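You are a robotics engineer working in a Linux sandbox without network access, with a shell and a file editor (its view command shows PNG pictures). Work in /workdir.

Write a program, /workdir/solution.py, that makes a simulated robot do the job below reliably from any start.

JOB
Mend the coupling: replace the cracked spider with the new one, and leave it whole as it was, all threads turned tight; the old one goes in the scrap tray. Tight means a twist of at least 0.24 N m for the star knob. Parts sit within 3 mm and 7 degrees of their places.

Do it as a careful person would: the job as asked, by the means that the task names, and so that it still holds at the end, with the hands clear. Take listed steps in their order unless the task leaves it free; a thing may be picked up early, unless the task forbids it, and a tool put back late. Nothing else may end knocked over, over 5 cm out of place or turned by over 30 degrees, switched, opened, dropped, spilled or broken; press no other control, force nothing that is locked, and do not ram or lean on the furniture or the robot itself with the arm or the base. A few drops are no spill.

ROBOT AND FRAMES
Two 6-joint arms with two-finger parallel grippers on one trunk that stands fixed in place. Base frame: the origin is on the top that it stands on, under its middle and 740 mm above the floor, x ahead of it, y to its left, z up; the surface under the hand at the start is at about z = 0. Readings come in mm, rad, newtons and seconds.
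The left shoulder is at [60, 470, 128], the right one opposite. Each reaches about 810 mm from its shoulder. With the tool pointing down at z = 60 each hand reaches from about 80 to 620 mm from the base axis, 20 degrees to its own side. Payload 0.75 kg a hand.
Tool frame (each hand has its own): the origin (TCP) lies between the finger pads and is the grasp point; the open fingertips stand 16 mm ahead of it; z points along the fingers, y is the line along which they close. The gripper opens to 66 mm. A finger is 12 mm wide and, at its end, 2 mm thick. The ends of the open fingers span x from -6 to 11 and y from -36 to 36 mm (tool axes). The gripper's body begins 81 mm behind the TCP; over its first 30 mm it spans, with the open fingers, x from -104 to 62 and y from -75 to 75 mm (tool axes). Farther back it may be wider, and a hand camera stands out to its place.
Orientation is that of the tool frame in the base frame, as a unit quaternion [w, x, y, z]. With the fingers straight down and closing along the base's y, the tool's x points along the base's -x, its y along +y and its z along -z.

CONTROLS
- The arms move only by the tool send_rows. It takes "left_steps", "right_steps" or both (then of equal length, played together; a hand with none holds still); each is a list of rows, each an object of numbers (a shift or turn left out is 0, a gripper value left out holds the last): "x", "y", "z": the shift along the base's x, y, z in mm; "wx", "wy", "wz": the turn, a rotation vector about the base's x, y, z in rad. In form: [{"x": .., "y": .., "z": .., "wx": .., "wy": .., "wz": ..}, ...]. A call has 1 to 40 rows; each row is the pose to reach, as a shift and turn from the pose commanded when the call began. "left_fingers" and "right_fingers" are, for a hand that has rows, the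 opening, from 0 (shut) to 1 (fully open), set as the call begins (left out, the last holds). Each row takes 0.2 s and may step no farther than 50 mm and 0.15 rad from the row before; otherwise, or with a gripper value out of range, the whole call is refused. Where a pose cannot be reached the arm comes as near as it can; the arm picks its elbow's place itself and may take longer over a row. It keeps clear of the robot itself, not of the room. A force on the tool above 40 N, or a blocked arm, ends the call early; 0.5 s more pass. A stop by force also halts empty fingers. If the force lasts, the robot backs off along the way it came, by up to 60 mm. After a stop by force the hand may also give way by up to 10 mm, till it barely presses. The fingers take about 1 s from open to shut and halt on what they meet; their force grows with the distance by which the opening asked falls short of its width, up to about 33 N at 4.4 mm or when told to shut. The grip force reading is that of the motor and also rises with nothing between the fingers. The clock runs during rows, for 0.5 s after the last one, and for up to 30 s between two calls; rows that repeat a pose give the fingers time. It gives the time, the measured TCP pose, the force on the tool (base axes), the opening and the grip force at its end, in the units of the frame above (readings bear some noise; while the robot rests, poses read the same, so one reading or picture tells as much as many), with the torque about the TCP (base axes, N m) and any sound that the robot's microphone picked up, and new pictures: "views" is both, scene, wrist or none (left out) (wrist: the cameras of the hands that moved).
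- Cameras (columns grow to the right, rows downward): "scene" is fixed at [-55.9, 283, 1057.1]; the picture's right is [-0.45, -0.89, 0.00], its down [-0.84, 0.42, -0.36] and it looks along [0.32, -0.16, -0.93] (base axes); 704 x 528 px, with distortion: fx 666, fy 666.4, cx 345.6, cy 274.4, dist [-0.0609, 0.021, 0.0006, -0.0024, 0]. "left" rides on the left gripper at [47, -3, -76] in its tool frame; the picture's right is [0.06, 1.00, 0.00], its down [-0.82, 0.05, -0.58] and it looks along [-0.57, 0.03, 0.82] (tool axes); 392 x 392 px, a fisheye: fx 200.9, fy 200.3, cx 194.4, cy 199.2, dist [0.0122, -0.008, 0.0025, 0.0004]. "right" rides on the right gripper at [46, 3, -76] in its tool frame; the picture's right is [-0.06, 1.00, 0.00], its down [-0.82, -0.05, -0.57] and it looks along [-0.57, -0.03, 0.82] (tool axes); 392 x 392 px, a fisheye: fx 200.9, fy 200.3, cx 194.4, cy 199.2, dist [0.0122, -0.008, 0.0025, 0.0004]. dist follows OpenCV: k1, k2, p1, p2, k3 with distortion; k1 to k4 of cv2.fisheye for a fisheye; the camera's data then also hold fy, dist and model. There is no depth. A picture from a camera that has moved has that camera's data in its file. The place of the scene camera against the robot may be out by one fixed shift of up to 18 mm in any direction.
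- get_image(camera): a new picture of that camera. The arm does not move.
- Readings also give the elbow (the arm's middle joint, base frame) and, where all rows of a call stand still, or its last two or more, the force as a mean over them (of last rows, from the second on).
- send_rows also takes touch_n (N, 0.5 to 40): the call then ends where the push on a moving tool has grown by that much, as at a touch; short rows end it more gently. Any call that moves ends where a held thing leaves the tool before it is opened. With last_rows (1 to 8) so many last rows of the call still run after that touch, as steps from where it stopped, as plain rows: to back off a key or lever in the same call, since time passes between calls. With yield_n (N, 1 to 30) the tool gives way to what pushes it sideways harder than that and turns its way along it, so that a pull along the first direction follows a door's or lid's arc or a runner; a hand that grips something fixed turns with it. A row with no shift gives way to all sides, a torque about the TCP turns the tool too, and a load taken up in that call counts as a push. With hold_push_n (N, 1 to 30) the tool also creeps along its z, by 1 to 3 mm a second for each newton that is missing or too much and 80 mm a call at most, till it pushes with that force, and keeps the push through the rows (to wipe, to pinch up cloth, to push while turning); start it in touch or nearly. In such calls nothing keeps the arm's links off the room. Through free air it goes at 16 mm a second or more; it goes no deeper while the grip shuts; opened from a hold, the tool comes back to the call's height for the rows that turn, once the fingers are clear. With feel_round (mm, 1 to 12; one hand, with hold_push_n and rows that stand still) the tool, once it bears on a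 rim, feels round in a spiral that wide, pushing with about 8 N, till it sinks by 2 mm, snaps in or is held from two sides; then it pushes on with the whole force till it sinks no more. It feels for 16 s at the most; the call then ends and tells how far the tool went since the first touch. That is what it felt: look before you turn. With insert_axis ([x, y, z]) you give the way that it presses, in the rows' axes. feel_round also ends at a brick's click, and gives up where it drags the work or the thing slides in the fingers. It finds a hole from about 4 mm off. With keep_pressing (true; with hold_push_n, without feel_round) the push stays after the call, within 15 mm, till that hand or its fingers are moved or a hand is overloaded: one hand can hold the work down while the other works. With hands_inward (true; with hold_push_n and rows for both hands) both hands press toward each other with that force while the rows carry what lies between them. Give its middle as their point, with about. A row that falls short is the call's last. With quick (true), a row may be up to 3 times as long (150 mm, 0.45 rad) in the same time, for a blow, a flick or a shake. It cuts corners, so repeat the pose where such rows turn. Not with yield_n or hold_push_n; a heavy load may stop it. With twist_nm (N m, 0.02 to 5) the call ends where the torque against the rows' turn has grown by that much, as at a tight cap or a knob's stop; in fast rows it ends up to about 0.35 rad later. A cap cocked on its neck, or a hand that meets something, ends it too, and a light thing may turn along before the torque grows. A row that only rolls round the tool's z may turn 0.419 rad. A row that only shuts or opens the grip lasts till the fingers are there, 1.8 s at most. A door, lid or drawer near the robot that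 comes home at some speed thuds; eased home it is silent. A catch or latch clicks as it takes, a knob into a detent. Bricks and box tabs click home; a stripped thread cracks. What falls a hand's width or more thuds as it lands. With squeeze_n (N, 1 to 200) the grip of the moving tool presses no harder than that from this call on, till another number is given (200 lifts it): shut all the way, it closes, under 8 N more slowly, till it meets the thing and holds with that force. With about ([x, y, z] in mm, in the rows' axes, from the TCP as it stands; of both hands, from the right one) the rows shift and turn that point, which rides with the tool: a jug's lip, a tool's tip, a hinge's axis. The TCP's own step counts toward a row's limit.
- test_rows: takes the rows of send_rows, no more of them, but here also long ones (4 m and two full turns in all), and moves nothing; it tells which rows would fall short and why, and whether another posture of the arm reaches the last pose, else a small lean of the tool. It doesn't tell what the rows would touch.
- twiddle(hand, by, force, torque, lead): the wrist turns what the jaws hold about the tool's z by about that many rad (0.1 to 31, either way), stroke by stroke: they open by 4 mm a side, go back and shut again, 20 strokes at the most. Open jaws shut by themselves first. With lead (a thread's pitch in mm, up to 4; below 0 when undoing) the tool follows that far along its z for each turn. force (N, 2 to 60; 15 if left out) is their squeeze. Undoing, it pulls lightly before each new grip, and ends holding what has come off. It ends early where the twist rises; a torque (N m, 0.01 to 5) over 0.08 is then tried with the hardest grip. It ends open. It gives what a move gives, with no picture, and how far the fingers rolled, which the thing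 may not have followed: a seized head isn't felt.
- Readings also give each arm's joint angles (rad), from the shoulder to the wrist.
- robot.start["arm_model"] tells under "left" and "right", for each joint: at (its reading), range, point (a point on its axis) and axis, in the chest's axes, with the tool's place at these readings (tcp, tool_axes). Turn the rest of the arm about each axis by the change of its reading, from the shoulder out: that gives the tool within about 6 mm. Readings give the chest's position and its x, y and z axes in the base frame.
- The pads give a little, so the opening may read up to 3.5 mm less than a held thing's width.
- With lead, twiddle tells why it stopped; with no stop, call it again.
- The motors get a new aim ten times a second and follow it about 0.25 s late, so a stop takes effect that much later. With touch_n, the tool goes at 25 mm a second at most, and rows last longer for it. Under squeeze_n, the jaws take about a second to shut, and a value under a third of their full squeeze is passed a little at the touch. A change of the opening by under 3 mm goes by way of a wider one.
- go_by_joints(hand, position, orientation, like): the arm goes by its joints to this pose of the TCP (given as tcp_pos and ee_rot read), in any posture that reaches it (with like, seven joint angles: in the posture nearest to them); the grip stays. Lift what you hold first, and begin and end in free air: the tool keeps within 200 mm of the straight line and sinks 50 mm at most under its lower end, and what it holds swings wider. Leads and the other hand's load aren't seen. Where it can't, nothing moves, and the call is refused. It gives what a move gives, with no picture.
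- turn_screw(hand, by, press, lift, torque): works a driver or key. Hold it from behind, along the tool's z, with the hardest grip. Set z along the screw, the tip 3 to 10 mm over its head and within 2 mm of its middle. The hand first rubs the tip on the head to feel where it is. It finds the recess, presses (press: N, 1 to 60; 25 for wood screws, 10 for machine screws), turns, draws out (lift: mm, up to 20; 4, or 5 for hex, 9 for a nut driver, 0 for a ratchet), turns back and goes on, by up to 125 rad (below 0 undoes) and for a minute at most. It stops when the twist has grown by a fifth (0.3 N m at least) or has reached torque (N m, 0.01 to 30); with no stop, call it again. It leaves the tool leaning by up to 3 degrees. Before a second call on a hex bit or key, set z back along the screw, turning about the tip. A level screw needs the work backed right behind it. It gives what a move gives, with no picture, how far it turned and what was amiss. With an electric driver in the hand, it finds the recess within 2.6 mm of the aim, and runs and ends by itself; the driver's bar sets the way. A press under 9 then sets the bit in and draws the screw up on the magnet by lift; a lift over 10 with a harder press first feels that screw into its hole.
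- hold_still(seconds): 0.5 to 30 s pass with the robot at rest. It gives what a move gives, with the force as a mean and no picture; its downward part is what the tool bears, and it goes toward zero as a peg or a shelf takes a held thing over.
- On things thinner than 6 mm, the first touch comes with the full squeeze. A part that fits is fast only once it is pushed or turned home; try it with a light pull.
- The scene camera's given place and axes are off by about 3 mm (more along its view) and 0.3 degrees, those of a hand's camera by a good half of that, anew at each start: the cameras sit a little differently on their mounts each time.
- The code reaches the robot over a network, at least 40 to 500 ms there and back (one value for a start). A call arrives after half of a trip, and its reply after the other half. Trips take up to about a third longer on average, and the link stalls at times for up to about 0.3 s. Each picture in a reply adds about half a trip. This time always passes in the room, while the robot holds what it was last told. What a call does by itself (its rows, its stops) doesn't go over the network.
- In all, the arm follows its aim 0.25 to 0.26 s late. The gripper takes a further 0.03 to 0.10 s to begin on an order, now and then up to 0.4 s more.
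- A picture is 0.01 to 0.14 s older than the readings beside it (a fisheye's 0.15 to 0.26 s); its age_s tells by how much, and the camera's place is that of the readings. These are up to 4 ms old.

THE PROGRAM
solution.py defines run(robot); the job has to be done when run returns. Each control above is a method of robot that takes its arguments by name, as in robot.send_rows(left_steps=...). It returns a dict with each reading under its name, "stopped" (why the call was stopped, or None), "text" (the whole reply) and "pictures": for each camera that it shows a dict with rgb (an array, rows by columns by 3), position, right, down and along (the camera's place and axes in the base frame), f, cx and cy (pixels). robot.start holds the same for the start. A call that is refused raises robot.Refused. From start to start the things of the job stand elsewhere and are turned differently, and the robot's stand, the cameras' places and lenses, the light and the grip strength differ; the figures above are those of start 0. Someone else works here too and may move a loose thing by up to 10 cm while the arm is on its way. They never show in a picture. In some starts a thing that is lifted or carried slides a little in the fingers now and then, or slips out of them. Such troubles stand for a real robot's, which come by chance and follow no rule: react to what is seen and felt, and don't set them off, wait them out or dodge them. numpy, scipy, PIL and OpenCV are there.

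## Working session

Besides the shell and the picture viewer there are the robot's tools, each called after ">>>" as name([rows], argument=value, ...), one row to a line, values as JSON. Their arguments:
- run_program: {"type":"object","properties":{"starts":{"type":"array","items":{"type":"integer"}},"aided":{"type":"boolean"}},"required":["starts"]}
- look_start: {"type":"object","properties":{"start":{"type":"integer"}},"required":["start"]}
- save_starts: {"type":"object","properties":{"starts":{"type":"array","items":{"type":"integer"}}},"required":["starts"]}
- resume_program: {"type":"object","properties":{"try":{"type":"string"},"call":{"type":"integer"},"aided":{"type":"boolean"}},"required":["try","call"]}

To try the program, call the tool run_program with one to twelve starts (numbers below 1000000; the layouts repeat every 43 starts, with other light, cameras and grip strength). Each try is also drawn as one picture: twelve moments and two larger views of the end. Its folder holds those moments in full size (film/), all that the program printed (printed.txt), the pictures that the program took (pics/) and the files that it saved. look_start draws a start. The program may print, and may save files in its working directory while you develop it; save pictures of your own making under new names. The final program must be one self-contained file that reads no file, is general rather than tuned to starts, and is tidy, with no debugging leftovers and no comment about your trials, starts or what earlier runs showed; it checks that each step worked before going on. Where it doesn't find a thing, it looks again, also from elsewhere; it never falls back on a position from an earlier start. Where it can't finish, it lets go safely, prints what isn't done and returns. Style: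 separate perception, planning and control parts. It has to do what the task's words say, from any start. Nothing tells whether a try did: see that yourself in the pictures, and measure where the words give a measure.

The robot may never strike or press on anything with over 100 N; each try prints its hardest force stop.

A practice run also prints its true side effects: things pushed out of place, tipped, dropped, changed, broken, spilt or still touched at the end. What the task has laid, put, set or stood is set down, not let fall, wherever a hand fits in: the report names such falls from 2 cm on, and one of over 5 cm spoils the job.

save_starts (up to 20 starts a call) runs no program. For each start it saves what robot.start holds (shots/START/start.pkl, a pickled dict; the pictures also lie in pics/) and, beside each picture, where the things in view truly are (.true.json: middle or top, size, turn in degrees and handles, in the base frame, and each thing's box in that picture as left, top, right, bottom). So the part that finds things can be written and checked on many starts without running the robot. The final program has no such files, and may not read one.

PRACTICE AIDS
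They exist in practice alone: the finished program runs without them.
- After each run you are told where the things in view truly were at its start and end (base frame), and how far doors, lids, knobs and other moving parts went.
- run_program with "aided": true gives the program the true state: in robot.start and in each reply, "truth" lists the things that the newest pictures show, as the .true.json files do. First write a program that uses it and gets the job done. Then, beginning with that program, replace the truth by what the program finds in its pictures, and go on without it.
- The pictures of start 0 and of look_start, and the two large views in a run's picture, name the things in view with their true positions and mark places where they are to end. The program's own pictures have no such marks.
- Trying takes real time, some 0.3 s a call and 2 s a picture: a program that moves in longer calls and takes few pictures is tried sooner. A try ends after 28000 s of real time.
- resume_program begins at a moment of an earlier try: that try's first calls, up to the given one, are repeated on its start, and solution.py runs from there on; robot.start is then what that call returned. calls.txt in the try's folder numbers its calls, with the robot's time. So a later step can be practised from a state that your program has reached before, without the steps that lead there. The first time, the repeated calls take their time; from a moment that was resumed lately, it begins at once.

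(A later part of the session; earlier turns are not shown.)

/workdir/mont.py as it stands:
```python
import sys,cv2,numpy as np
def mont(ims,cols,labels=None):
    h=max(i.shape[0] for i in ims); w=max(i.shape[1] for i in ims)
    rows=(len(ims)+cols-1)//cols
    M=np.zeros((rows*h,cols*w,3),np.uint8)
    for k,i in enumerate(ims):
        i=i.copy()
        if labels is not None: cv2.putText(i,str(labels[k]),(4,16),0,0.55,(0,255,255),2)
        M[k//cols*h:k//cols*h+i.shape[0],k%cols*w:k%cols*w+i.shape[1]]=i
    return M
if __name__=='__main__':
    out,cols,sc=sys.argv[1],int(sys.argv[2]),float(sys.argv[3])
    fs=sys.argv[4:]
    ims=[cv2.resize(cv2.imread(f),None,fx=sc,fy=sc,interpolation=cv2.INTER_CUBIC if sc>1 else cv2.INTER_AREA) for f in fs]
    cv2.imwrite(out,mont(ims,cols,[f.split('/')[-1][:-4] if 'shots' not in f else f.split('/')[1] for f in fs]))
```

```bash
cd /workdir; cat src/h_arm.py
```

```text
# ======================================================================================
# Control, part 1: the motions of one arm.
# ======================================================================================

ROW_SHIFT, ROW_TURN, ROW_ROLL = 30.0, 0.14, 0.41
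FRICTION = np.array([4.0, 12.5, 9.0, 8.0, 4.0, 4.5]) / 1000   # how far each joint trails its command
DROOP = 2.4e-5                                                # of a joint under gravity, for each mm of its lever


class Mishap(Failure):
    """A step went wrong in a way that another try may put right."""


@dataclass
class Shot:
    picture: dict
    reading: np.ndarray
    joints: np.ndarray
    width: float


def line(start, end, shift=ROW_SHIFT, angle=ROW_TURN):
    step = difference(end, start)
    count = max(1, int(np.ceil(max(norm(step[:3]) / shift, norm(step[3:]) / angle) - 1e-6)))
    return [nudged(start, step * (k + 1) / count) for k in range(count)]


class Arm:
    """Goals and `aim` are true poses of the tool; `command` and `reading` are in the robot's own, slightly wrong, terms."""

    def __init__(self, robot, side):
        start = robot.start
        self.robot, self.side = robot, side
        self.kinematics = Kinematics(start["arm_model"][side], pose(start["chest position"], np.array(start["chest axes"]).T))
        self.calibration = Calibration(self.kinematics)
        self.read(start)
        self.command = self.aim = tool_pose(self.reading[:3, 3], tool_yaw(self.reading))
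        self.trim, self.trimmings, self.lag, self.unsure = np.zeros(6), 0, np.zeros(6), False
        self.mount = self.stated_mount = inverse(self.reading) @ View(start["pictures"][side]).pose
        self.part, self.grip, self.resting = None, None, False

    def call(self, control, **arguments):
        try:
            self.read(control(**arguments))
        except self.robot.Refused as refusal:
            raise Mishap(f"a move of the {self.side} arm was refused: {refusal}") from refusal

    def read(self, reply):
        w, x, y, z = reply[self.side + "_ee_rot"]
        self.reading = pose(reply[self.side + "_tcp_pos"], Rotation.from_quat([x, y, z, w]).as_matrix())
        self.joints = np.array(reply[self.side + "_joint angles"])[self.kinematics.moving]
        self.width = reply[self.side + "_width"]
        self.force = np.array(reply[self.side + "_wrist_force"])
        self.twist = reply[self.side + "_torque"][2]
        self.reply = reply

    @property
    def tool(self):
        return nudged(self.reading, self.calibration.predict(self.joints)[0])

    def shot(self):
        self.play([self.command], views="wrist")
        picture = self.reply["pictures"][self.side]
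        self.reading = pose(self.reading[:3, 3], View(picture).pose[:3, :3] @ self.stated_mount[:3, :3].T)
        return Shot(picture, self.reading, self.joints, self.width)

    def play(self, poses, opening=None, may_stop=False, **options):
        """Send commanded poses as rows. Returns why the call was stopped, where that is allowed."""
        if opening is not None:
            options[self.side + "_fingers"] = float(np.clip(opening / FULL_OPENING, 0, 1))
        self.resting = False
        for first in range(0, len(poses), 40):
            chunk = [self.kinematics.within_reach(T) for T in poses[first:first + 40]]
            rows = [dict(zip(("x", "y", "z", "wx", "wy", "wz"), map(float, difference(T, self.command)))) for T in chunk]
            self.call(self.robot.send_rows, **{self.side + "_steps": rows}, **options)
            self.command = chunk[-1]
            stopped = self.reply["stopped"] or next((key for key in self.reply if "out of reach" in key), None)
            if stopped:
                self.lose_command()
                if not may_stop:
                    raise Mishap(f"the {self.side} arm was stopped: {stopped}")
                return stopped
        return None

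    def lose_command(self):
        """The robot has changed its command by itself, to about the one that holds the tool where it is."""
        self.command, self.aim, self.unsure = self.command_for(self.joints), self.tool, True

    def resync(self):
        """Make sure of the commanded pose by giving it outright. Only in free air."""
        x, y, z, w = map(float, Rotation.from_matrix(self.command[:3, :3]).as_quat())
        self.call(self.robot.go_by_joints, hand=self.side, position=self.command[:3, 3].tolist(), orientation=[w, x, y, z],
                  like=list(self.reply[self.side + "_joint angles"]))
        self.unsure = False

    def joints_for(self, goal):
        """The joint readings at which the tool is truly at goal."""
        joints = self.kinematics.solve(goal, self.joints)
        return self.kinematics.solve(nudged(goal, -self.calibration.predict(joints)[0]), joints)

    def command_for(self, joints):
        return self.kinematics.forward(joints + self.trim + DROOP * self.kinematics.forward(joints)[1][2])[0]

    def follow(self, path, opening=None):
        """Go along true poses through free air."""
        if norm(difference(path[-1], self.aim)[:2]) > 60:
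            self.trim, self.trimmings = np.zeros(6), 0
        first = difference(self.command, self.tool)
        last = difference(self.command_for(self.joints_for(path[-1])), path[-1])
        rows = [self.command]
        for share, T in zip(np.linspace(0, 1, len(path) + 1)[1:], path):
            rows += line(rows[-1], nudged(T, first * (1 - share) + last * share))
        self.aim, self.lag = path[-1], np.zeros(6)
        self.play(rows[1:], opening)

    def settle(self, goal, tolerance=0.5, tries=4, rise=7.0):
        """Come down on goal from a little above. Each joint arrives from the side from which a further
        descent will drive it, so its friction always lags alike and can be aimed off."""
        joints = self.joints_for(goal)
        J = self.kinematics.forward(joints)[1]
        sinking = np.linalg.solve(J, [0, 0, -1, 0, 0, 0])
        sense = np.where(np.abs(sinking) > 2e-4, np.sign(sinking), 1.0)
        sense[3] = -sense[0] * np.sign(J[:3, 0] @ J[:3, 3])
        run_up = sense * np.maximum(np.abs(sinking) * rise, 2.4 * FRICTION)
        self.aim, self.lag, self.trimmings = goal, sense * FRICTION, min(self.trimmings, 1)
        for _ in range(tries):
            rows = [self.command_for(joints + self.lag - run_up * share) for share in (1, 1, 0.55, 0.25, 0.08, 0, 0)]
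            self.play(line(self.command, rows[0], 12.0) + rows[1:])
            miss = difference(goal, self.tool)
            TRACE('settle', miss[:3], miss[3:] / DEG, self.trim * 1000, self.force)
            if miss[2] < -5 and self.force[2] > 15:
                raise Mishap(f"the {self.side} hand has come down on something")
            self.trimmings += 1
            self.trim = np.clip(self.trim + np.linalg.solve(J, miss) * max(0.9 / self.trimmings, 0.3), -0.035, 0.035)
            if norm(miss[:2]) < tolerance and abs(miss[2]) < 1.5 + tolerance and norm(miss[3:]) < (0.4 + 0.5 * tolerance) * DEG:
                return True
        return False

    def glide(self, shift, step=3.0, **options):
        """Shift the aim along a straight line, leading each joint by its friction."""
        goal = shifted(self.aim, shift)
        way = [self.joints_for(T) for T in (self.aim, *line(self.aim, goal, step))]
        moves = way[-1] - way[0]
        self.lag = np.where(np.abs(moves) > 2e-4 * norm(np.array(shift)), np.sign(moves) * FRICTION, self.lag)
        rows = [self.command_for(joints + self.lag) for joints in way]
        self.aim = goal
        return self.play(line(self.command, rows[0]) + rows[1:], **options)

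    def burden(self):
        """How hard the tool bears on something below it: the mm by which it is held back, or a like share of the force."""
        return np.array([self.tool[2, 3] - self.aim[2, 3], self.force[2] / 3])

    def sink(self, lowest, free, push=4.0, step=3.0):
        """Go straight down, at most till the aim is at `lowest`. Returns whether the burden grew by `push` over `free`."""
        while np.max(self.burden() - free) < push:
            if self.aim[2, 3] < lowest + 0.1:
                return False
            self.glide(-UP * min(step, self.aim[2, 3] - lowest), step / 2 + 0.1)
            TRACE('  sink', self.tool[:3, 3], difference(self.tool, self.aim)[:3], self.force)
        return True

    def feel_round(self):
        """Search for the hole round the place at which the held part bears, and push the part into it."""
        self.play([self.command] * 3, may_stop=True, hold_push_n=6, feel_round=3)
        self.lose_command()

    def ease(self, shift=(0, 0, 0)):
        """Stop driving the joints: command the pose that the tool is in, or one just beside it."""
        self.aim, self.lag = shifted(self.tool, shift), np.zeros(6)
        self.play(line(self.command, self.command_for(self.joints_for(self.aim))))

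    def rise(self, height, step=6.0):
        """Go straight up from where the tool is, as far as the arm reaches."""
        self.aim = self.tool
        within = [h for h in np.linspace(1, height, 12) if self.kinematics.spare_reach(self.aim, h) > 2]
        self.glide(UP * max(within, default=1.0), step)

    def set_fingers(self, opening):
        self.play([self.command] * 2, opening)

    def roll(self, angle, step=ROW_ROLL, opening=None, wait=0, **options):
        """Turn the wrist alone, anticlockwise seen from above, after `wait` rows for the fingers."""
        count = max(1, int(np.ceil(abs(angle) / step)))
        shares = [0] * wait + [(k + 1) / count for k in range(count)]
        self.aim = self.aim @ upright((0, 0, 0), -angle)
        return self.play([self.command @ upright((0, 0, 0), -angle * share) for share in shares], opening, **options)
```

```bash
cd /workdir; cat src/i_job.py
```

```text
# ======================================================================================
# Control, part 2: looking, picking up, setting down and fitting.
# ======================================================================================

REST = (230.0, 440.0, 290.0)
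ROCKING = (0, 1, 2, -1, -2, -3, -4, 3, 4, 0)   # turns, in units of a part's play, with which it is coaxed in where it catches
LOOKOUTS = [((200, 300, 280), 0), ((170, 170, 260), -40), ((230, 170, 250), -95), ((170, 190, 260), 80)]
MORE_LOOKOUTS = [((300, 220, 250), -60), ((290, 200, 250), -150), ((280, 300, 270), 50), ((220, 250, 250), -170)]


def mirrored(arm, position, yaw=0.0):
    """A pose given for the left arm, on this arm's side."""
    sign = np.sign(arm.kinematics.shoulder[1])
    return tool_pose(np.multiply(position, (1, sign, 1)), sign * yaw * DEG)


def hand_view(arm, shot):
    view = View(shot.picture)
    tool = nudged(shot.reading, arm.calibration.predict(shot.joints)[0])
    view.pose = tool @ arm.mount
    hide_hand(view, tool, shot.width)
    return view


class Worker:
    def __init__(self, robot):
        self.robot, self.bench = robot, Bench()
        self.arms = [Arm(robot, side) for side in ("left", "right")]

    def other(self, arm):
        return self.arms[arm is self.arms[0]]

    def holder(self, part):
        return next((arm for arm in self.arms if arm.part is part), None)

    # ---- looking ----

    def tour(self, arm, lookouts):
        """Take a shot from each of these high places, and from them find the camera's true place on the hand."""
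        shots = []
        arm.resync()
        for position, yaw in lookouts:
            arm.follow([mirrored(arm, position, yaw)])
            shots.append(arm.shot())
        arm.follow([mirrored(arm, REST)])
        arm.resting = True
        arm.mount = true_mount([(View(shot.picture), shot.width) for shot in shots], arm.stated_mount)
        TRACE('mount', (arm.mount - arm.stated_mount)[:3, 3])
        return [(arm, shot) for shot in shots]

    def survey(self):
        """Look over the bench with all cameras, and find the fixture, the new spider and the tray."""
        bench, shots = self.bench, []
        for arm in self.arms:
            arm.follow([mirrored(arm, REST)], FULL_OPENING)
        for lookouts in (LOOKOUTS, MORE_LOOKOUTS):
            shots += self.tour(self.arms[0], lookouts) + self.tour(self.arms[1], lookouts)
            fixture = sight_fixture([hand_view(arm, shot) for arm, shot in shots])
            if fixture is not None:
                break
        else:
            raise Failure("the coupling was not found")
        bench.set_frame(fixture)
        for arm, shot in shots:
            self.learn(arm, shot)
        bench.set_frame(best_frame(fixture, [arm.calibration for arm in self.arms]))
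        TRACE('F', bench.fixture.pose[:3, 3], yaw_of(bench.fixture.pose) / DEG)
        views = [hand_view(arm, shot) for arm, shot in shots] + self.overview()
        for view in views:
            bench.ground.carve(view)
        for part in (bench.new_spider, bench.tray):
            if not bench.search(views, part):
                self.hunt(part)
        bench.whole = False

    def overview(self):
        """The scene camera's view, if the fixture shows well enough in it to put its pose right."""
        view = View(self.robot.get_image(camera="scene")["pictures"]["scene"])
        found = self.bench.register(view, self.bench.fixture.pose[:3, 3], np.diag(np.square([8, 8, 8, 0.003, 0.003, 0.015])))
        if found:
            view.pose = found[0] @ view.pose
        return [view] if found else []

    def learn(self, arm, shot):
        """Calibrate the arm on what this shot shows of the fixture."""
        error, covariance = arm.calibration.predict(shot.joints)
        tool = nudged(shot.reading, error)
        if arm.part:
            arm.part.pose = tool @ arm.grip
        found = self.bench.register(hand_view(arm, shot), tool[:3, 3], covariance)
        if found:
            arm.calibration.add(shot.joints, difference(found[0] @ tool, shot.reading), found[1].information)

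    def look(self, arm, fresh_grip=False):
        """Take a picture, and learn from it where the hand is and how it holds its part."""
        shot = arm.shot()
        self.feel_grip(arm)
        self.learn(arm, shot)
        view = hand_view(arm, shot)
        self.bench.ground.carve(view)
        if arm.part:
            self.check_grip(arm, view, fresh_grip)
        return view

    def feel_grip(self, arm):
        part = arm.part
        if part and abs(arm.width - part.kind.grip_width) > 7:
            part.pose, part.state, arm.part = arm.tool @ arm.grip, LOST, None
            raise Mishap(f"the {part.name} is no longer in the fingers")

    def check_grip(self, arm, view, fresh):
        part, tool = arm.part, arm.tool
        part.pose = tool @ arm.grip
        axes = linalg.block_diag(tool[:3, :3], tool[:3, :3])
        firm, loose = (fit_body(view, part, axes @ np.diag(np.square(spread)) @ axes.T, self.bench.bodies([part]), pivot=tool[:3, 3], **options)
                       for spread, options in (([0.15, 0.15, 0.15, 0.004, 0.004, 0.004], dict(reaches=(3, 2, 2))),
                                               ([2.5, 0.4, 2.5, 0.02, 0.08, 0.03], dict(search=9))))
        fit = loose if loose.count > firm.count * (1.0 if fresh else 1.15) else firm
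        part.pose, arm.grip = fit.pose, inverse(tool) @ fit.pose
        TRACE('grip', part.name, firm.count, loose.count, fit.support, arm.grip[:3, 3], arm.grip[:2, 2] / DEG, tool_yaw(inverse(arm.grip)) / DEG, arm.width)

    def hunt(self, part):
        """Find a part that is not where it was, from as many sides as it takes."""
        TRACE('HUNT', part.name)
        part.state = LOST
        if self.bench.search([self.look(arm) for arm in self.arms if not arm.resting], part):
            return
        for lookouts, arm in itertools.product((LOOKOUTS, MORE_LOOKOUTS), sorted(self.arms, key=lambda arm: arm.resting)):
            for position, yaw in lookouts:
                self.travel(arm, mirrored(arm, position, yaw))
                if self.bench.search([self.look(arm)], part):
                    return
            self.rest(arm)
            if self.bench.search(self.overview(), part):
                return
        raise Failure(f"the {part.name} was not found")

    def sight(self, arm, part):
        """Measure a part from where the hand is now. Returns how far it is from where it was thought to be."""
        before, view = part.pose, self.look(arm)
        if not self.bench.track(view, part) and part.state == LOOSE:
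            part.state = LOST
            raise Mishap(f"the {part.name} is not where it was")
        return norm(part.position - before[:3, 3]) + part.kind.radius * abs(wrap(yaw_of(part.pose) - yaw_of(before)))

    # ---- moving ----

    def travel(self, arm, goal, opening=None):
        if not self.other(arm).resting:
            self.rest(self.other(arm))
        self.route(arm, goal, opening)

    def route(self, arm, goal, opening=None):
        points = hand_points(max(arm.width, opening or 0))
        if arm.part:
            points = np.vstack([points, apply(arm.grip, underside(arm.part.kind))])
        arm.follow(plan_route(arm.kinematics, Obstacles(self.bench), arm.tool, goal, points), opening)
        if arm.unsure:
            arm.resync()

    def rest(self, arm):
        self.route(arm, mirrored(arm, REST))
        arm.resting = True

    def draw_back(self):
        """After a mishap: take stock of the grip, and raise the working hand out of whatever it is in."""
        for arm in (arm for arm in self.arms if not arm.resting):
            arm.play([arm.command] * 4)
            arm.unsure = True
            with contextlib.suppress(Mishap):
                self.feel_grip(arm)
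            if arm.part is None:
                arm.set_fingers(np.clip(arm.width + 16, 46, FULL_OPENING))
            points = np.vstack([hand_points(arm.width)] + ([apply(arm.grip, underside(arm.part.kind))] if arm.part else []))
            height = Obstacles(self.bench).rise_needed(arm.tool, points, 10.0)
            if height > 0:
                arm.rise(min(height + 5, HOVER))

    def nearest_arm(self, position):
        return max(self.arms, key=lambda arm: arm.kinematics.spare_reach(tool_pose(position, 0)))

    # ---- handling ----

    def reach_for(self, arm, part, hold):
        """Bring the open fingers round a part, to the pose `hold` in its frame, following it by eye."""
        kind = part.kind

        def grip(rise=0.0):
            return shifted(squared(part) @ hold, UP * rise)

        def watch(limit):
            if self.sight(arm, part) > limit:
                raise Mishap(f"the {part.name} has been moved")

        self.travel(arm, grip(HOVER), open_for(kind))
        watch(15)
        clear = kind.solids[0].z1 - kind.grip_height + 22
        arm.settle(grip(clear), 0.9)
        watch(8)
        free, arm.aim = arm.burden(), grip(clear)
        if arm.sink(grip()[2, 3], free, 5.5, 7.0):
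            raise Mishap(f"the fingers came down on something at the {part.name}")
        for _ in range(3):
            watch(8)
            miss = difference(grip(), arm.tool)
            TRACE('at grip', miss[:3], miss[3:] / DEG)
            if norm(miss[:2]) < 1.0 and abs(miss[2]) < 2.0:
                break
            arm.settle(grip(), 0.7)

    def clasp(self, arm, part):
        grip = inverse(arm.tool) @ part.pose
        arm.play([arm.command] * 5, 0)
        TRACE('clasp', part.name, arm.width, arm.force)
        if abs(arm.width - part.kind.grip_width) > 4:
            part.state = LOST
            raise Mishap(f"the fingers did not close rightly on the {part.name}")
        grip[1, 3] -= apply(grip, UP * (part.kind.grip_height - 14))[1]
        arm.grip = grip

    def lift(self, arm, part, height):
        arm.part, part.state = part, HELD
        arm.rise(height, 3.0)
        TRACE('lifted', part.name, difference(arm.tool, arm.aim)[:3], arm.force)
        self.look(arm, fresh_grip=True)

    def pick_up(self, arm, part, hold):
        height = part.kind.entry + 10 if part.state == SEATED else 20
        self.reach_for(arm, part, hold)
        self.clasp(arm, part)
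        self.lift(arm, part, height)

    def let_go(self, arm, part, state):
        """Open the fingers, draw them off the part, and look at it."""
        arm.ease()
        part.pose, part.state, arm.part = arm.tool @ arm.grip, state, None
        arm.play([arm.command] * 3, min(part.kind.grip_width + 15, FULL_OPENING))
        arm.rise(HOVER)

    def lower(self, arm, place):
        """Stand the held part at the place below it, and see that it stands there."""
        part = arm.part
        arm.settle(shifted(place @ inverse(arm.grip), UP * 7), 2.5, 2)
        if not arm.sink(arm.aim[2, 3] - 18, arm.burden(), 3.0) or (arm.tool @ arm.grip)[2, 3] > place[2, 3] + 9:
            raise Mishap(f"the {part.name} did not come to rest where it should")
        self.let_go(arm, part, LOOSE)
        part.pose = levelled(part.pose, place[2, 3])
        self.sight(arm, part)

    def park(self, arm, taker=None):
        """Set the held part down on the bench, where the hand `taker` can pick it up again."""
        part = arm.part
        place = plan_spot(self.bench, part, arm.grip, arm.kinematics, (taker or arm).kinematics, self.other(arm).kinematics)
        if place is None:
            raise Failure(f"there is no free place for the {part.name}")
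        self.travel(arm, shifted(place @ inverse(arm.grip), UP * HOVER))
        odd = self.bench.unexpected(self.look(arm), part.kind, place)
        if len(odd):
            self.bench.ground.block(odd)
            raise Mishap(f"the place for the {part.name} is not free")
        self.lower(arm, place)

    def fetch(self, arm, part, yaws):
        """Get a loose part into this hand, squarely and at one of these yaws. If it lies too far off or too near
        to something for that, either hand first moves it to a better place."""
        for _ in range(5):
            if part.state == LOST:
                self.hunt(part)
            if part.state != HELD:
                cost, hold = plan_grip(self.bench, arm.kinematics, part, yaws)
                moves = [(*plan_grip(self.bench, mover.kinematics, part, part.kind.grip_yaws, LEANS), mover) for mover in self.arms]
                TRACE('fetch', part.name, cost, [round(float(m[0]), 2) for m in moves])
                cost, hold, hand = min([(cost - 2.5, hold, arm), *moves], key=itemgetter(0))
                if not np.isfinite(cost):
                    raise Failure(f"neither hand can get at the {part.name}")
                self.pick_up(hand, part, hold)
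            if arm.part is part and any(norm(turn_vector((arm.grip @ grip_on(part.kind, yaw))[:3, :3])) < 10 * DEG for yaw in yaws):
                return
            self.park(self.holder(part), arm)
        raise Failure(f"the {part.name} could not be brought within reach")

    def put_in(self, arm, trials):
        """Offer the held part with each (seat, yaw) till it goes in. Else set it down, so that it is gripped anew."""
        part = arm.part
        for seat, yaw in trials:
            if self.offer(arm, seat, yaw):
                return
            self.draw_back()
        self.park(arm)
        raise Mishap(f"the {part.name} did not go home")

    def offer(self, arm, seat, yaw):
        """Line the held part up over its seat, the tool turned near to `yaw`, and lower it.
        Returns whether it went in."""
        part, kind = arm.part, arm.part.kind

        def goal(rise):
            extra = wrap(tool_yaw(seat @ inverse(arm.grip)) - yaw)
            return shifted(seat @ upright((0, 0, 0), wrap(extra, kind.symmetry) - extra) @ inverse(arm.grip), UP * rise)

        self.travel(arm, goal(kind.entry + 22))
        self.look(arm)
        for _ in range(3):
            arm.settle(goal(kind.entry + 4), 0.45, 6)
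            self.look(arm)
            miss = difference(goal(kind.entry + 4), arm.tool)
            TRACE('over seat', miss[:3], miss[3:] / DEG)
            if norm(miss[:2]) < 0.6 and norm(miss[3:]) < 0.8 * DEG:
                break
        free, arm.aim = arm.burden(), goal(kind.entry + 4)
        return self.work_in(arm, goal(-10)[2, 3], free, seat[2, 3] + kind.thread)

    def work_in(self, arm, lowest, free, home):
        """Lower the held part till its foot is at the height `home`. Where it catches, rock it, then feel round."""
        def gap():
            TRACE('offered', arm.part.name, (arm.tool @ arm.grip)[2, 3] - home, rocked / DEG, arm.twist - twist)
            return (arm.tool @ arm.grip)[2, 3] - home

        twist, rocked, play = arm.twist, 0.0, arm.part.kind.play
        for angle in np.multiply(ROCKING, play) if play else [0.0]:
            if angle != rocked and np.sign(rocked - angle) * (arm.twist - twist) < 0.4:
                arm.roll(angle - rocked, 0.03)
                rocked = angle
            arm.sink(lowest, free)
            if gap() < 2.5:
                return True
        arm.feel_round()
        return gap() < 4.0
```

```bash
cd /workdir; cat src/j_steps.py; cat devhook.py; cat dev.py
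```

```text
# ======================================================================================
# Control, part 3: the steps of the repair. Each can be tried again, and then goes on with what is left of it.
# ======================================================================================

STROKE = 300 * DEG    # five lobes of a knob
SNUG, TIGHT = 0.2, 0.5
HUB_SEARCH = (0, 0, 15, -15, 30, -30, 45, -45, 60)   # its jaws do not show, so they are felt for if it has been turned


class Repair(Worker):
    def steps(self):
        bench = self.bench
        yield "find the parts", self.survey
        yield from ((f"take off the {part.name}", partial(self.take_off, part)) for part in (*bench.knobs, bench.bridge, bench.hub))
        yield "put the cracked spider in the scrap tray", partial(self.scrap, bench.old_spider)
        yield from ((f"fit the {part.name}", partial(self.fit, part)) for part in (bench.new_spider, bench.hub, bench.bridge))
        yield from ((f"screw the {knob.name} tight", partial(self.screw_on, knob)) for knob in bench.knobs)
        yield "move the hands clear", self.stand_clear

    def at_axis(self):
        """The arm for all work at the coupling's axis, and its tool's yaw there: the fingers then keep well away from the posts."""
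        fixture = self.bench.fixture.pose
        arm = self.nearest_arm(self.bench.seat(self.bench.bridge)[:3, 3])
        azimuth = arm.kinematics.azimuth(fixture[:3, 3])
        return arm, azimuth + wrap(yaw_of(fixture) - azimuth, np.pi)

    # ---- taking apart ----

    def reach_for_knob(self, arm, knob, sense):
        """Get round the knob with as much of the wrist's turn ahead, in this sense, as its lobes allow."""
        back = arm.kinematics.azimuth(knob.position) - sense * (ROLL_LIMIT - 32 * DEG) - yaw_of(knob.pose)
        self.reach_for(arm, knob, grip_on(KNOB, back - wrap(back, KNOB.symmetry)))
        self.clasp(arm, knob)

    def turn_knob(self, arm, knob, sense, step=ROW_ROLL, push=0.5, **options):
        """One stroke, to the end of the wrist's turn."""
        before = arm.joints[-1]
        arm.ease(UP * sense * push)
        arm.roll(sense * ROLL_LIMIT - arm.kinematics.roll(arm.tool), step, **options)
        travel = sense * PITCH * abs(arm.joints[-1] - before) / (2 * np.pi)
        knob.pose = upright(knob.position + UP * travel, tool_yaw(arm.tool))
        TRACE('stroke', knob.position[2], arm.tool[:3, 3], arm.twist, arm.force, arm.joints[-1])

    def grip_anew(self, arm, knob, sense):
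        arm.roll(-sense * STROKE, opening=KNOB.grip_width + 15, wait=2)
        goal = upright(knob.position, tool_yaw(arm.tool)) @ grip_on(KNOB)
        miss = difference(goal, arm.tool)
        TRACE('back', miss[:3])
        if 1.5 < max(norm(miss[:2]), 0.6 * abs(miss[2])) < 10:
            arm.settle(goal, 1.2, 3)
        if norm(difference(goal, arm.tool)[:3]) > 4.5:
            raise Mishap(f"the hand has strayed from the {knob.name}")
        self.clasp(arm, knob)

    def unscrew(self, arm, knob):
        self.reach_for_knob(arm, knob, 1)
        for _ in range(14):
            self.turn_knob(arm, knob, 1)
            if knob.position[2] > KNOB.seat_height + KNOB.thread + 0.5:
                height = arm.tool[2, 3]
                arm.rise(7, 3.5)
                TRACE('pull', arm.tool[2, 3] - height, arm.force)
                if arm.tool[2, 3] > height + 3:
                    return self.lift(arm, knob, 14)
                arm.ease()
            self.grip_anew(arm, knob, 1)
        raise Failure(f"the {knob.name} does not come off")

    def lift_out(self, part):
        arm, yaw = self.at_axis()
        self.pick_up(arm, part, grip_on(part.kind, yaw - yaw_of(self.bench.fixture.pose)))

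    def take_off(self, part):
        while part.state != LOOSE:
            if part.state == LOST:
                self.hunt(part)
            elif part.state == HELD:
                self.park(self.holder(part))
            elif part.kind is KNOB:
                self.unscrew(self.nearest_arm(part.position + UP * 60), part)
            else:
                self.lift_out(part)

    def scrap(self, part):
        tray = self.bench.tray
        if part.state == LOST:
            self.hunt(part)
        if part.state == SEATED:
            arm, yaw = self.at_axis()
            self.travel(arm, tool_pose(part.position + UP * 90, yaw))
            fit = self.bench.match(self.look(arm), part, part.pose, [1.5, 1.5, 5, 0.15, 0.15, 0.1], 6)
            if fit:
                part.seen_at(fit.pose)
            self.lift_out(part)
        if tray.state == LOST:
            self.hunt(tray)
        arm = self.holder(part)
        if arm is None or plan_drop(self.bench, part, arm.grip, arm.kinematics) is None:
            arm = self.nearest_arm(tray.position)
            self.fetch(arm, part, part.kind.grip_yaws)
        for rise, limit in ((2 * HOVER, 25), (HOVER, 6)):
            place = plan_drop(self.bench, part, arm.grip, arm.kinematics)
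            if place is None:
                raise Failure("the scrap tray is out of reach")
            self.travel(arm, shifted(place @ inverse(arm.grip), UP * rise))
            if self.sight(arm, tray) > limit:
                raise Mishap("the scrap tray has been moved")
        self.lower(arm, place)
        if np.any(np.abs(apply(inverse(tray.pose), part.position)[:2]) > (40, 25)):
            raise Mishap(f"the {part.name} does not lie in the tray")

    # ---- putting together ----

    def fit(self, part):
        (arm, yaw), seat = self.at_axis(), self.bench.seat(part)
        self.fetch(arm, part, yaw - yaw_of(seat) + np.arange(0, 2 * np.pi - 0.1, part.kind.symmetry))
        extras = np.multiply(HUB_SEARCH if part.kind is HUB else (0, 0), DEG)
        self.put_in(arm, [(seat @ upright((0, 0, 0), extra), yaw + extra) for extra in extras])
        self.let_go(arm, part, SEATED)
        self.check_seat(arm, part, 3.0)

    def check_seat(self, arm, part, tolerance):
        """See that the part has stayed in its seat."""
        seat = self.bench.seat(part)
        for _ in range(3):
            part.pose = upright(seat[:3, 3], yaw_of(part.pose if part.kind is KNOB else seat))
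            if self.bench.track(self.look(arm), part):
                TRACE('seated', part.name, part.position - seat[:3, 3])
                if norm(part.position - seat[:3, 3]) < tolerance:
                    return
            arm.roll(-np.sign(arm.kinematics.roll(arm.tool)) * 25 * DEG)
        part.state = LOST
        raise Mishap(f"the {part.name} does not sit rightly")

    def screw_on(self, knob):
        seat = self.bench.seat(knob)
        arm = self.nearest_arm(seat[:3, 3] + UP * 60)
        if knob.state == LOST:
            self.hunt(knob)
        if knob.state != SEATED:
            self.start_on_stud(arm, knob)
        for _ in range(6):
            self.reach_for_knob(arm, knob, -1)
            if self.tighten(arm, knob):
                break
            self.run_down(arm, knob)
        else:
            raise Mishap(f"the {knob.name} does not get tight")
        self.leave_knob(arm)
        if knob.position[2] > seat[2, 3] + 4:
            self.unscrew(arm, knob)
            raise Mishap(f"the {knob.name} bound before it was down")
        self.check_seat(arm, knob, 5.0)

    def start_on_stud(self, arm, knob):
        """Set the knob on its stud, give it a first turn under a light push, and leave it."""
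        start = self.bench.seat(knob)[:3, 3] + UP * KNOB.thread
        self.fetch(arm, knob, KNOB.grip_yaws)
        yaw = arm.kinematics.azimuth(start) + ROLL_LIMIT - 10 * DEG
        self.put_in(arm, [(upright(start - UP * KNOB.thread, yaw - tool_yaw(inverse(arm.grip))), yaw)] * 2)
        knob.pose = upright(start)
        self.turn_knob(arm, knob, -1, push=2.5, twist_nm=SNUG, may_stop=True)
        if (arm.tool @ arm.grip)[2, 3] > start[2] + 3:
            raise Mishap(f"the {knob.name} has not stayed on its stud")
        knob.state, arm.part = SEATED, None
        self.leave_knob(arm)

    def run_down(self, arm, knob):
        """Turn the knob on till its twist rises, or the hand must be placed anew, and leave it."""
        for _ in range(12):
            self.turn_knob(arm, knob, -1, 0.25, twist_nm=SNUG, may_stop=True)
            if arm.unsure:
                break
            self.grip_anew(arm, knob, -1)
        self.leave_knob(arm)

    def tighten(self, arm, knob):
        """Turn on in small steps till the twist is reached. False if the knob still runs freely."""
        arm.ease()
        twists = [0.0]
        while np.mean(twists[-2:]) < TIGHT and len(twists) < (40 if twists[-1] > SNUG else 12):
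            arm.roll(-0.035)
            twists.append(arm.twist)
        TRACE('tight', np.array(twists), arm.width, knob.position[2], arm.tool[2, 3], arm.force)
        arm.roll(0.05)
        knob.pose = upright(knob.position, tool_yaw(arm.tool))
        return np.mean(twists[-2:]) >= TIGHT

    def leave_knob(self, arm):
        arm.play([arm.command] * 3, KNOB.grip_width + 15)
        arm.rise(HOVER)

    def stand_clear(self):
        for arm in sorted(self.arms, key=lambda arm: arm.resting):
            if not arm.resting:
                self.rest(arm)

    def give_up(self):
        """Set down whatever is held, and draw the hands away."""
        for arm in self.arms:
            with contextlib.suppress(Failure):
                attempt(self, lambda: arm.part and self.park(arm), 3)
        with contextlib.suppress(Failure):
            self.draw_back()
            attempt(self, self.stand_clear, 2)


def attempt(repair, step, tries=8):
    for left in reversed(range(tries)):
        try:
            return step()
        except Mishap as mishap:
            TRACE('MISHAP', mishap)
            if not left:
                raise
            with contextlib.suppress(Mishap):
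                repair.draw_back()


def run(robot):
    repair = Repair(robot)
    steps = list(repair.steps())
    for done, (name, step) in enumerate(steps):
        TRACE('STEP', name, repair.arms[0].reply['clock'], repair.arms[1].reply['clock'])
        try:
            attempt(repair, step)
        except Failure as failure:
            TRACE('FAILED', failure)
            repair.give_up()
            print(f"Stopped, as {failure}. Not done: {'; '.join(name for name, _ in steps[done:])}.")
            return
    print("The coupling is mended.")

import pickle,time,traceback
np.set_printoptions(precision=2,suppress=True,linewidth=200)
OUT=open('trace.txt','w',buffering=1)
def TRACE(*a): print(f'[{len(LOG)}]',*[round(float(x),2) if isinstance(x,(float,np.floating)) else x for x in a],file=OUT)
LOG=[]; SEEN=set()
def slim(r):
    r=dict(r); r['pictures']={c:dict(p,rgb=cv2.imencode('.png',p['rgb'])[1]) for c,p in (r.get('pictures') or {}).items()}; r['text']=r['text'][:900]; return r
class Spy:
    def __init__(s,robot): s.r=robot; s.start=robot.start; s.Refused=robot.Refused; s.f=open('log.pkl','wb'); pickle.dump(robot.start,s.f); s.truth(robot.start)
    def truth(s,r):
        for t in r.get('truth') or []:
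            if 'centre' in t and any(w in t['name'] for w in('spider','hub','bridge','knob','tray','leaflet')):
                k=(t['name'],tuple(t['centre']),t['yaw'],t['tilt'])
                if k not in SEEN: SEEN.add(k); TRACE('   TRUTH',*k,t['foot_top_z'])
    def __getattr__(s,n):
        def call(**k):
            r=getattr(s.r,n)(**k); LOG.append(n); pickle.dump((n,k,slim(r)),s.f); s.f.flush()
            extra=[l for l in r['text'].split('\n') if not l.startswith(('left_','right_','chest','left j','right j','clock','stops so far','truth'))]
            if r.get('stopped') or any(w in r['text'] for w in('sound','heard','thud','crack:','click')):
                TRACE('EVENT',n,r.get('clock'),r.get('left_tcp_pos'),r.get('right_tcp_pos'),' | '.join(extra)[:260])
            s.truth(r)
            return r
        return call
_look=Worker.look; LOOKS=open('looks.pkl','wb')
def look(self,arm,*a,**k):
    v=_look(self,arm,*a,**k); b=self.bench
    pickle.dump(dict(call=len(LOG),side=arm.side,view=v.pose,tool=arm.tool,width=arm.width,joints=arm.joints,reading=arm.reading,held=arm.part.name if arm.part else None,grip=arm.grip,fixture=b.fixture.pose,parts={p.name:(p.state,p.pose) for p in b.parts},ground=b.ground.height.astype(np.uint16) if len(LOG)%10==0 else None),LOOKS); LOOKS.flush()
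    return v
Worker.look=look
_run=run
def run(robot):
    try: _run(Spy(robot))
    except Exception:
        TRACE('FAILED',traceback.format_exc()); print(traceback.format_exc()[-150:])
    TRACE('CPU',time.process_time())
import pickle,sys,glob,json,time,os
for _f in sorted(glob.glob('/workdir/src/*.py')): exec(compile(open(_f).read(),_f,'exec'))
np.set_printoptions(precision=2,suppress=True,linewidth=200)
from mont import mont
def draw(view,bodies,sc=3,others=(),edges=True):
    im=cv2.resize(view.rgb[...,::-1].astype(np.uint8),None,fx=sc,fy=sc,interpolation=cv2.INTER_CUBIC)
    m=cv2.resize(view.open.astype(np.uint8),None,fx=sc,fy=sc,interpolation=cv2.INTER_NEAREST)
    cs,_=cv2.findContours(m,cv2.RETR_LIST,cv2.CHAIN_APPROX_NONE); cv2.drawContours(im,cs,-1,(255,0,255),1)
    for b in bodies:
        o=outline_of(view,b,[x for x in list(bodies)+list(others) if x is not b])
        if len(o.points)==0: continue
        px,ac=o.in_picture(view,b.pose); off,w=find_edges(view,px,ac,o.steps,2)
        for p,f,ww in zip(px,off,w):
            c=(0,255,0) if ww>0.3 and abs(f)<1 else (0,0,255)
            q=np.rint((p+0.5)*sc-0.5).astype(int); im[max(q[1],0):q[1]+2,max(q[0],0):q[0]+2]=c
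    return im
def loadpic(path):
    p=json.load(open(path[:-4]+'.json')); p['rgb']=cv2.imread(path)[...,::-1]; return p
def loadlog(d):
    f=open(glob.glob(f'/workdir/runs/{d}*')[0]+'/log.pkl','rb'); out=[]
    try:
        while True: out.append(pickle.load(f))
    except (EOFError,pickle.UnpicklingError): pass
    return out
def TRACE(*a): print(*[round(x,2) if isinstance(x,float) else x for x in a])
KINDS={'left star knob':KNOB,'right star knob':KNOB,'bridge':BRIDGE,'upper hub':HUB,'cracked spider':OLD_SPIDER,'new spider':NEW_SPIDER,'scrap tray':TRAY}
def fat(r):
    for p in r['pictures'].values():
        if p['rgb'].ndim<3: p['rgb']=cv2.imdecode(p['rgb'],1)
    return r
def loadlooks(run):
    L=loadlog(run+'/..' if False else run) if False else None
    d='/workdir/runs/'+run; out=[]; L=[]
    for name,dst in (('log.pkl',L),('looks.pkl',out)):
        f=open(d+'/'+name,'rb')
        try:
            while True: dst.append(pickle.load(f))
        except (EOFError,pickle.UnpicklingError): pass
    for k in out: r=L[k['call']][2]; k['pic']=fat(r)['pictures'][k['side']]; k['truth']=r.get('truth'); k['run']=run
    return out
def scene_of(k):
    v=View(k['pic']); v.pose=k['view']; hide_hand(v,k['tool'],k['width'])
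    b=Bench(); b.set_frame(k['fixture']); b.whole=False
    for p in b.parts: p.state,p.pose=k['parts'][p.name]
    return v,b,{p.name:p for p in b.parts}
def crop(im,v,point,size,sc=3):
    x,y=(v.project(point)[0]*sc).astype(int); im=cv2.copyMakeBorder(im,size,size,size,size,cv2.BORDER_CONSTANT); return im[y+size//2:y+size//2+size,x+size//2:x+size//2+size]
```

```bash
cd /workdir; python3 build.py -; cp solution.py bak/sol019.py; rm -rf bak/src_ctx5; cp -r src bak/src_ctx5; cat build.py; cat summ.py; cat tr.sh; cat exp7.py
```

```text
import glob,sys
parts=[open(f).read() for f in sorted(glob.glob('/workdir/src/*.py'))]
if len(sys.argv)>1: parts+= [open('/workdir/devhook.py').read()]+[open(a).read() for a in sys.argv[1:] if a!='-']
open('/workdir/solution.py','w').write(''.join(parts))
import sys,glob,re
for d in sorted(glob.glob(f'/workdir/runs/{sys.argv[1]}*'),key=lambda d:int(d.split('start')[1])):
    L=open(d+'/trace.txt').read().split('\n'); print('==',d.split('/')[-1],[l for l in L if ' F [' in l][:1], 'last:',[l for l in L if 'STEP' in l][-1:][0][:60] if any('STEP' in l for l in L) else '')
    for i,l in enumerate(L):
        if re.search('MISHAP|HUNT|EVENT',l) and 'torque grew' not in l and 'thread' not in l: print('   ',l[:int(sys.argv[2]) if len(sys.argv)>2 else 150])
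        if 'FAILED' in l: print('   ',l[:100],[x for x in L[i:] if x and not x.startswith((' ','['))][-1:])
#!/bin/bash
# tr.sh run from to [exclude-regex] [width]
awk -v a=$2 -v b=$3 '{ if (match($0,/^\[[0-9]+\]/)) n=substr($0,2,RLENGTH-2)+0; if (n>=a && n<=b) print }' /workdir/runs/$1/trace.txt | grep -v -E "${4:-settle|register|  sink}" | cut -c1-${5:-170}

RNG=np.random.default_rng(int(time.time()*1000)%100000)
DROPPED=[]
def park(self,arm,taker=None):
    part=arm.part
    place=plan_spot(self.bench,part,arm.grip,arm.kinematics,arm.kinematics,self.other(arm).kinematics)
    points=np.vstack([hand_points(66),apply(arm.grip,underside(part.kind))])
    route=plan_route(arm.kinematics,Obstacles(self.bench),arm.tool,shifted(place@inverse(arm.grip),UP*HOVER),points)
    k=int(len(route)*RNG.uniform(0.6,0.95))
    T=nudged(shifted(route[k],UP*RNG.uniform(0,110)),np.r_[0,0,0,RNG.normal(0,0.05,3)])
    if arm.kinematics.spare_reach(T)<5: T=route[k]
    arm.follow(route[:k]+[T])
    TRACE('DROP',part.name,(arm.tool@arm.grip)[:3,3])
    at=(arm.tool@arm.grip)
    arm.follow([shifted(T,(-20,0,0))],66); arm.play([arm.command]*8)
    arm.part=None; part.state=LOOSE; part.pose=levelled(at,0)
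    v=self.look(arm)
    name={'bridge':'bearing bridge'}.get(part.name,part.name).replace('left ','').replace('right ','')
    c=[t for t in arm.reply.get('truth') or [] if t['name']==name and 'centre' in t and t['centre'][2]<140]
    if not c:
        TRACE('REST',part.name,'unseen'); return
    t=min(c,key=lambda t:norm(np.array(t['centre'][:2])-at[:2,3]))
    TRACE('REST',part.name,round(at[2,3]),t['centre'],'tilt',t['tilt'],'moved',round(norm(np.array(t['centre'][:2])-at[:2,3])))
    part.pose=upright([*t['centre'][:2],0],t['yaw']*DEG)
    self.bench.ground.block([part.position],60)
    for z in (220,130,100):
        for _ in range(20):
            G=tool_pose(part.position+[*RNG.normal(0,z/10,2),z],arm.kinematics.azimuth(part.position)+RNG.uniform(-2.4,2.4))
            if arm.kinematics.spare_reach(G)>5 and Obstacles(self.bench).rise_needed(G,hand_points(66),12)<0:
                self.travel(arm,G,66); self.look(arm); break
Worker.park=park
def steps(self):
    b=self.bench
    yield 'survey',self.survey
    def new():
        arm=self.nearest_arm(b.new_spider.position); self.fetch(arm,b.new_spider,NEW_SPIDER.grip_yaws); self.park(arm)
    for part in (*b.knobs,b.bridge,b.hub,b.old_spider): yield part.name,partial(self.take_off,part)
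    yield 'new',new
Repair.steps=steps
```

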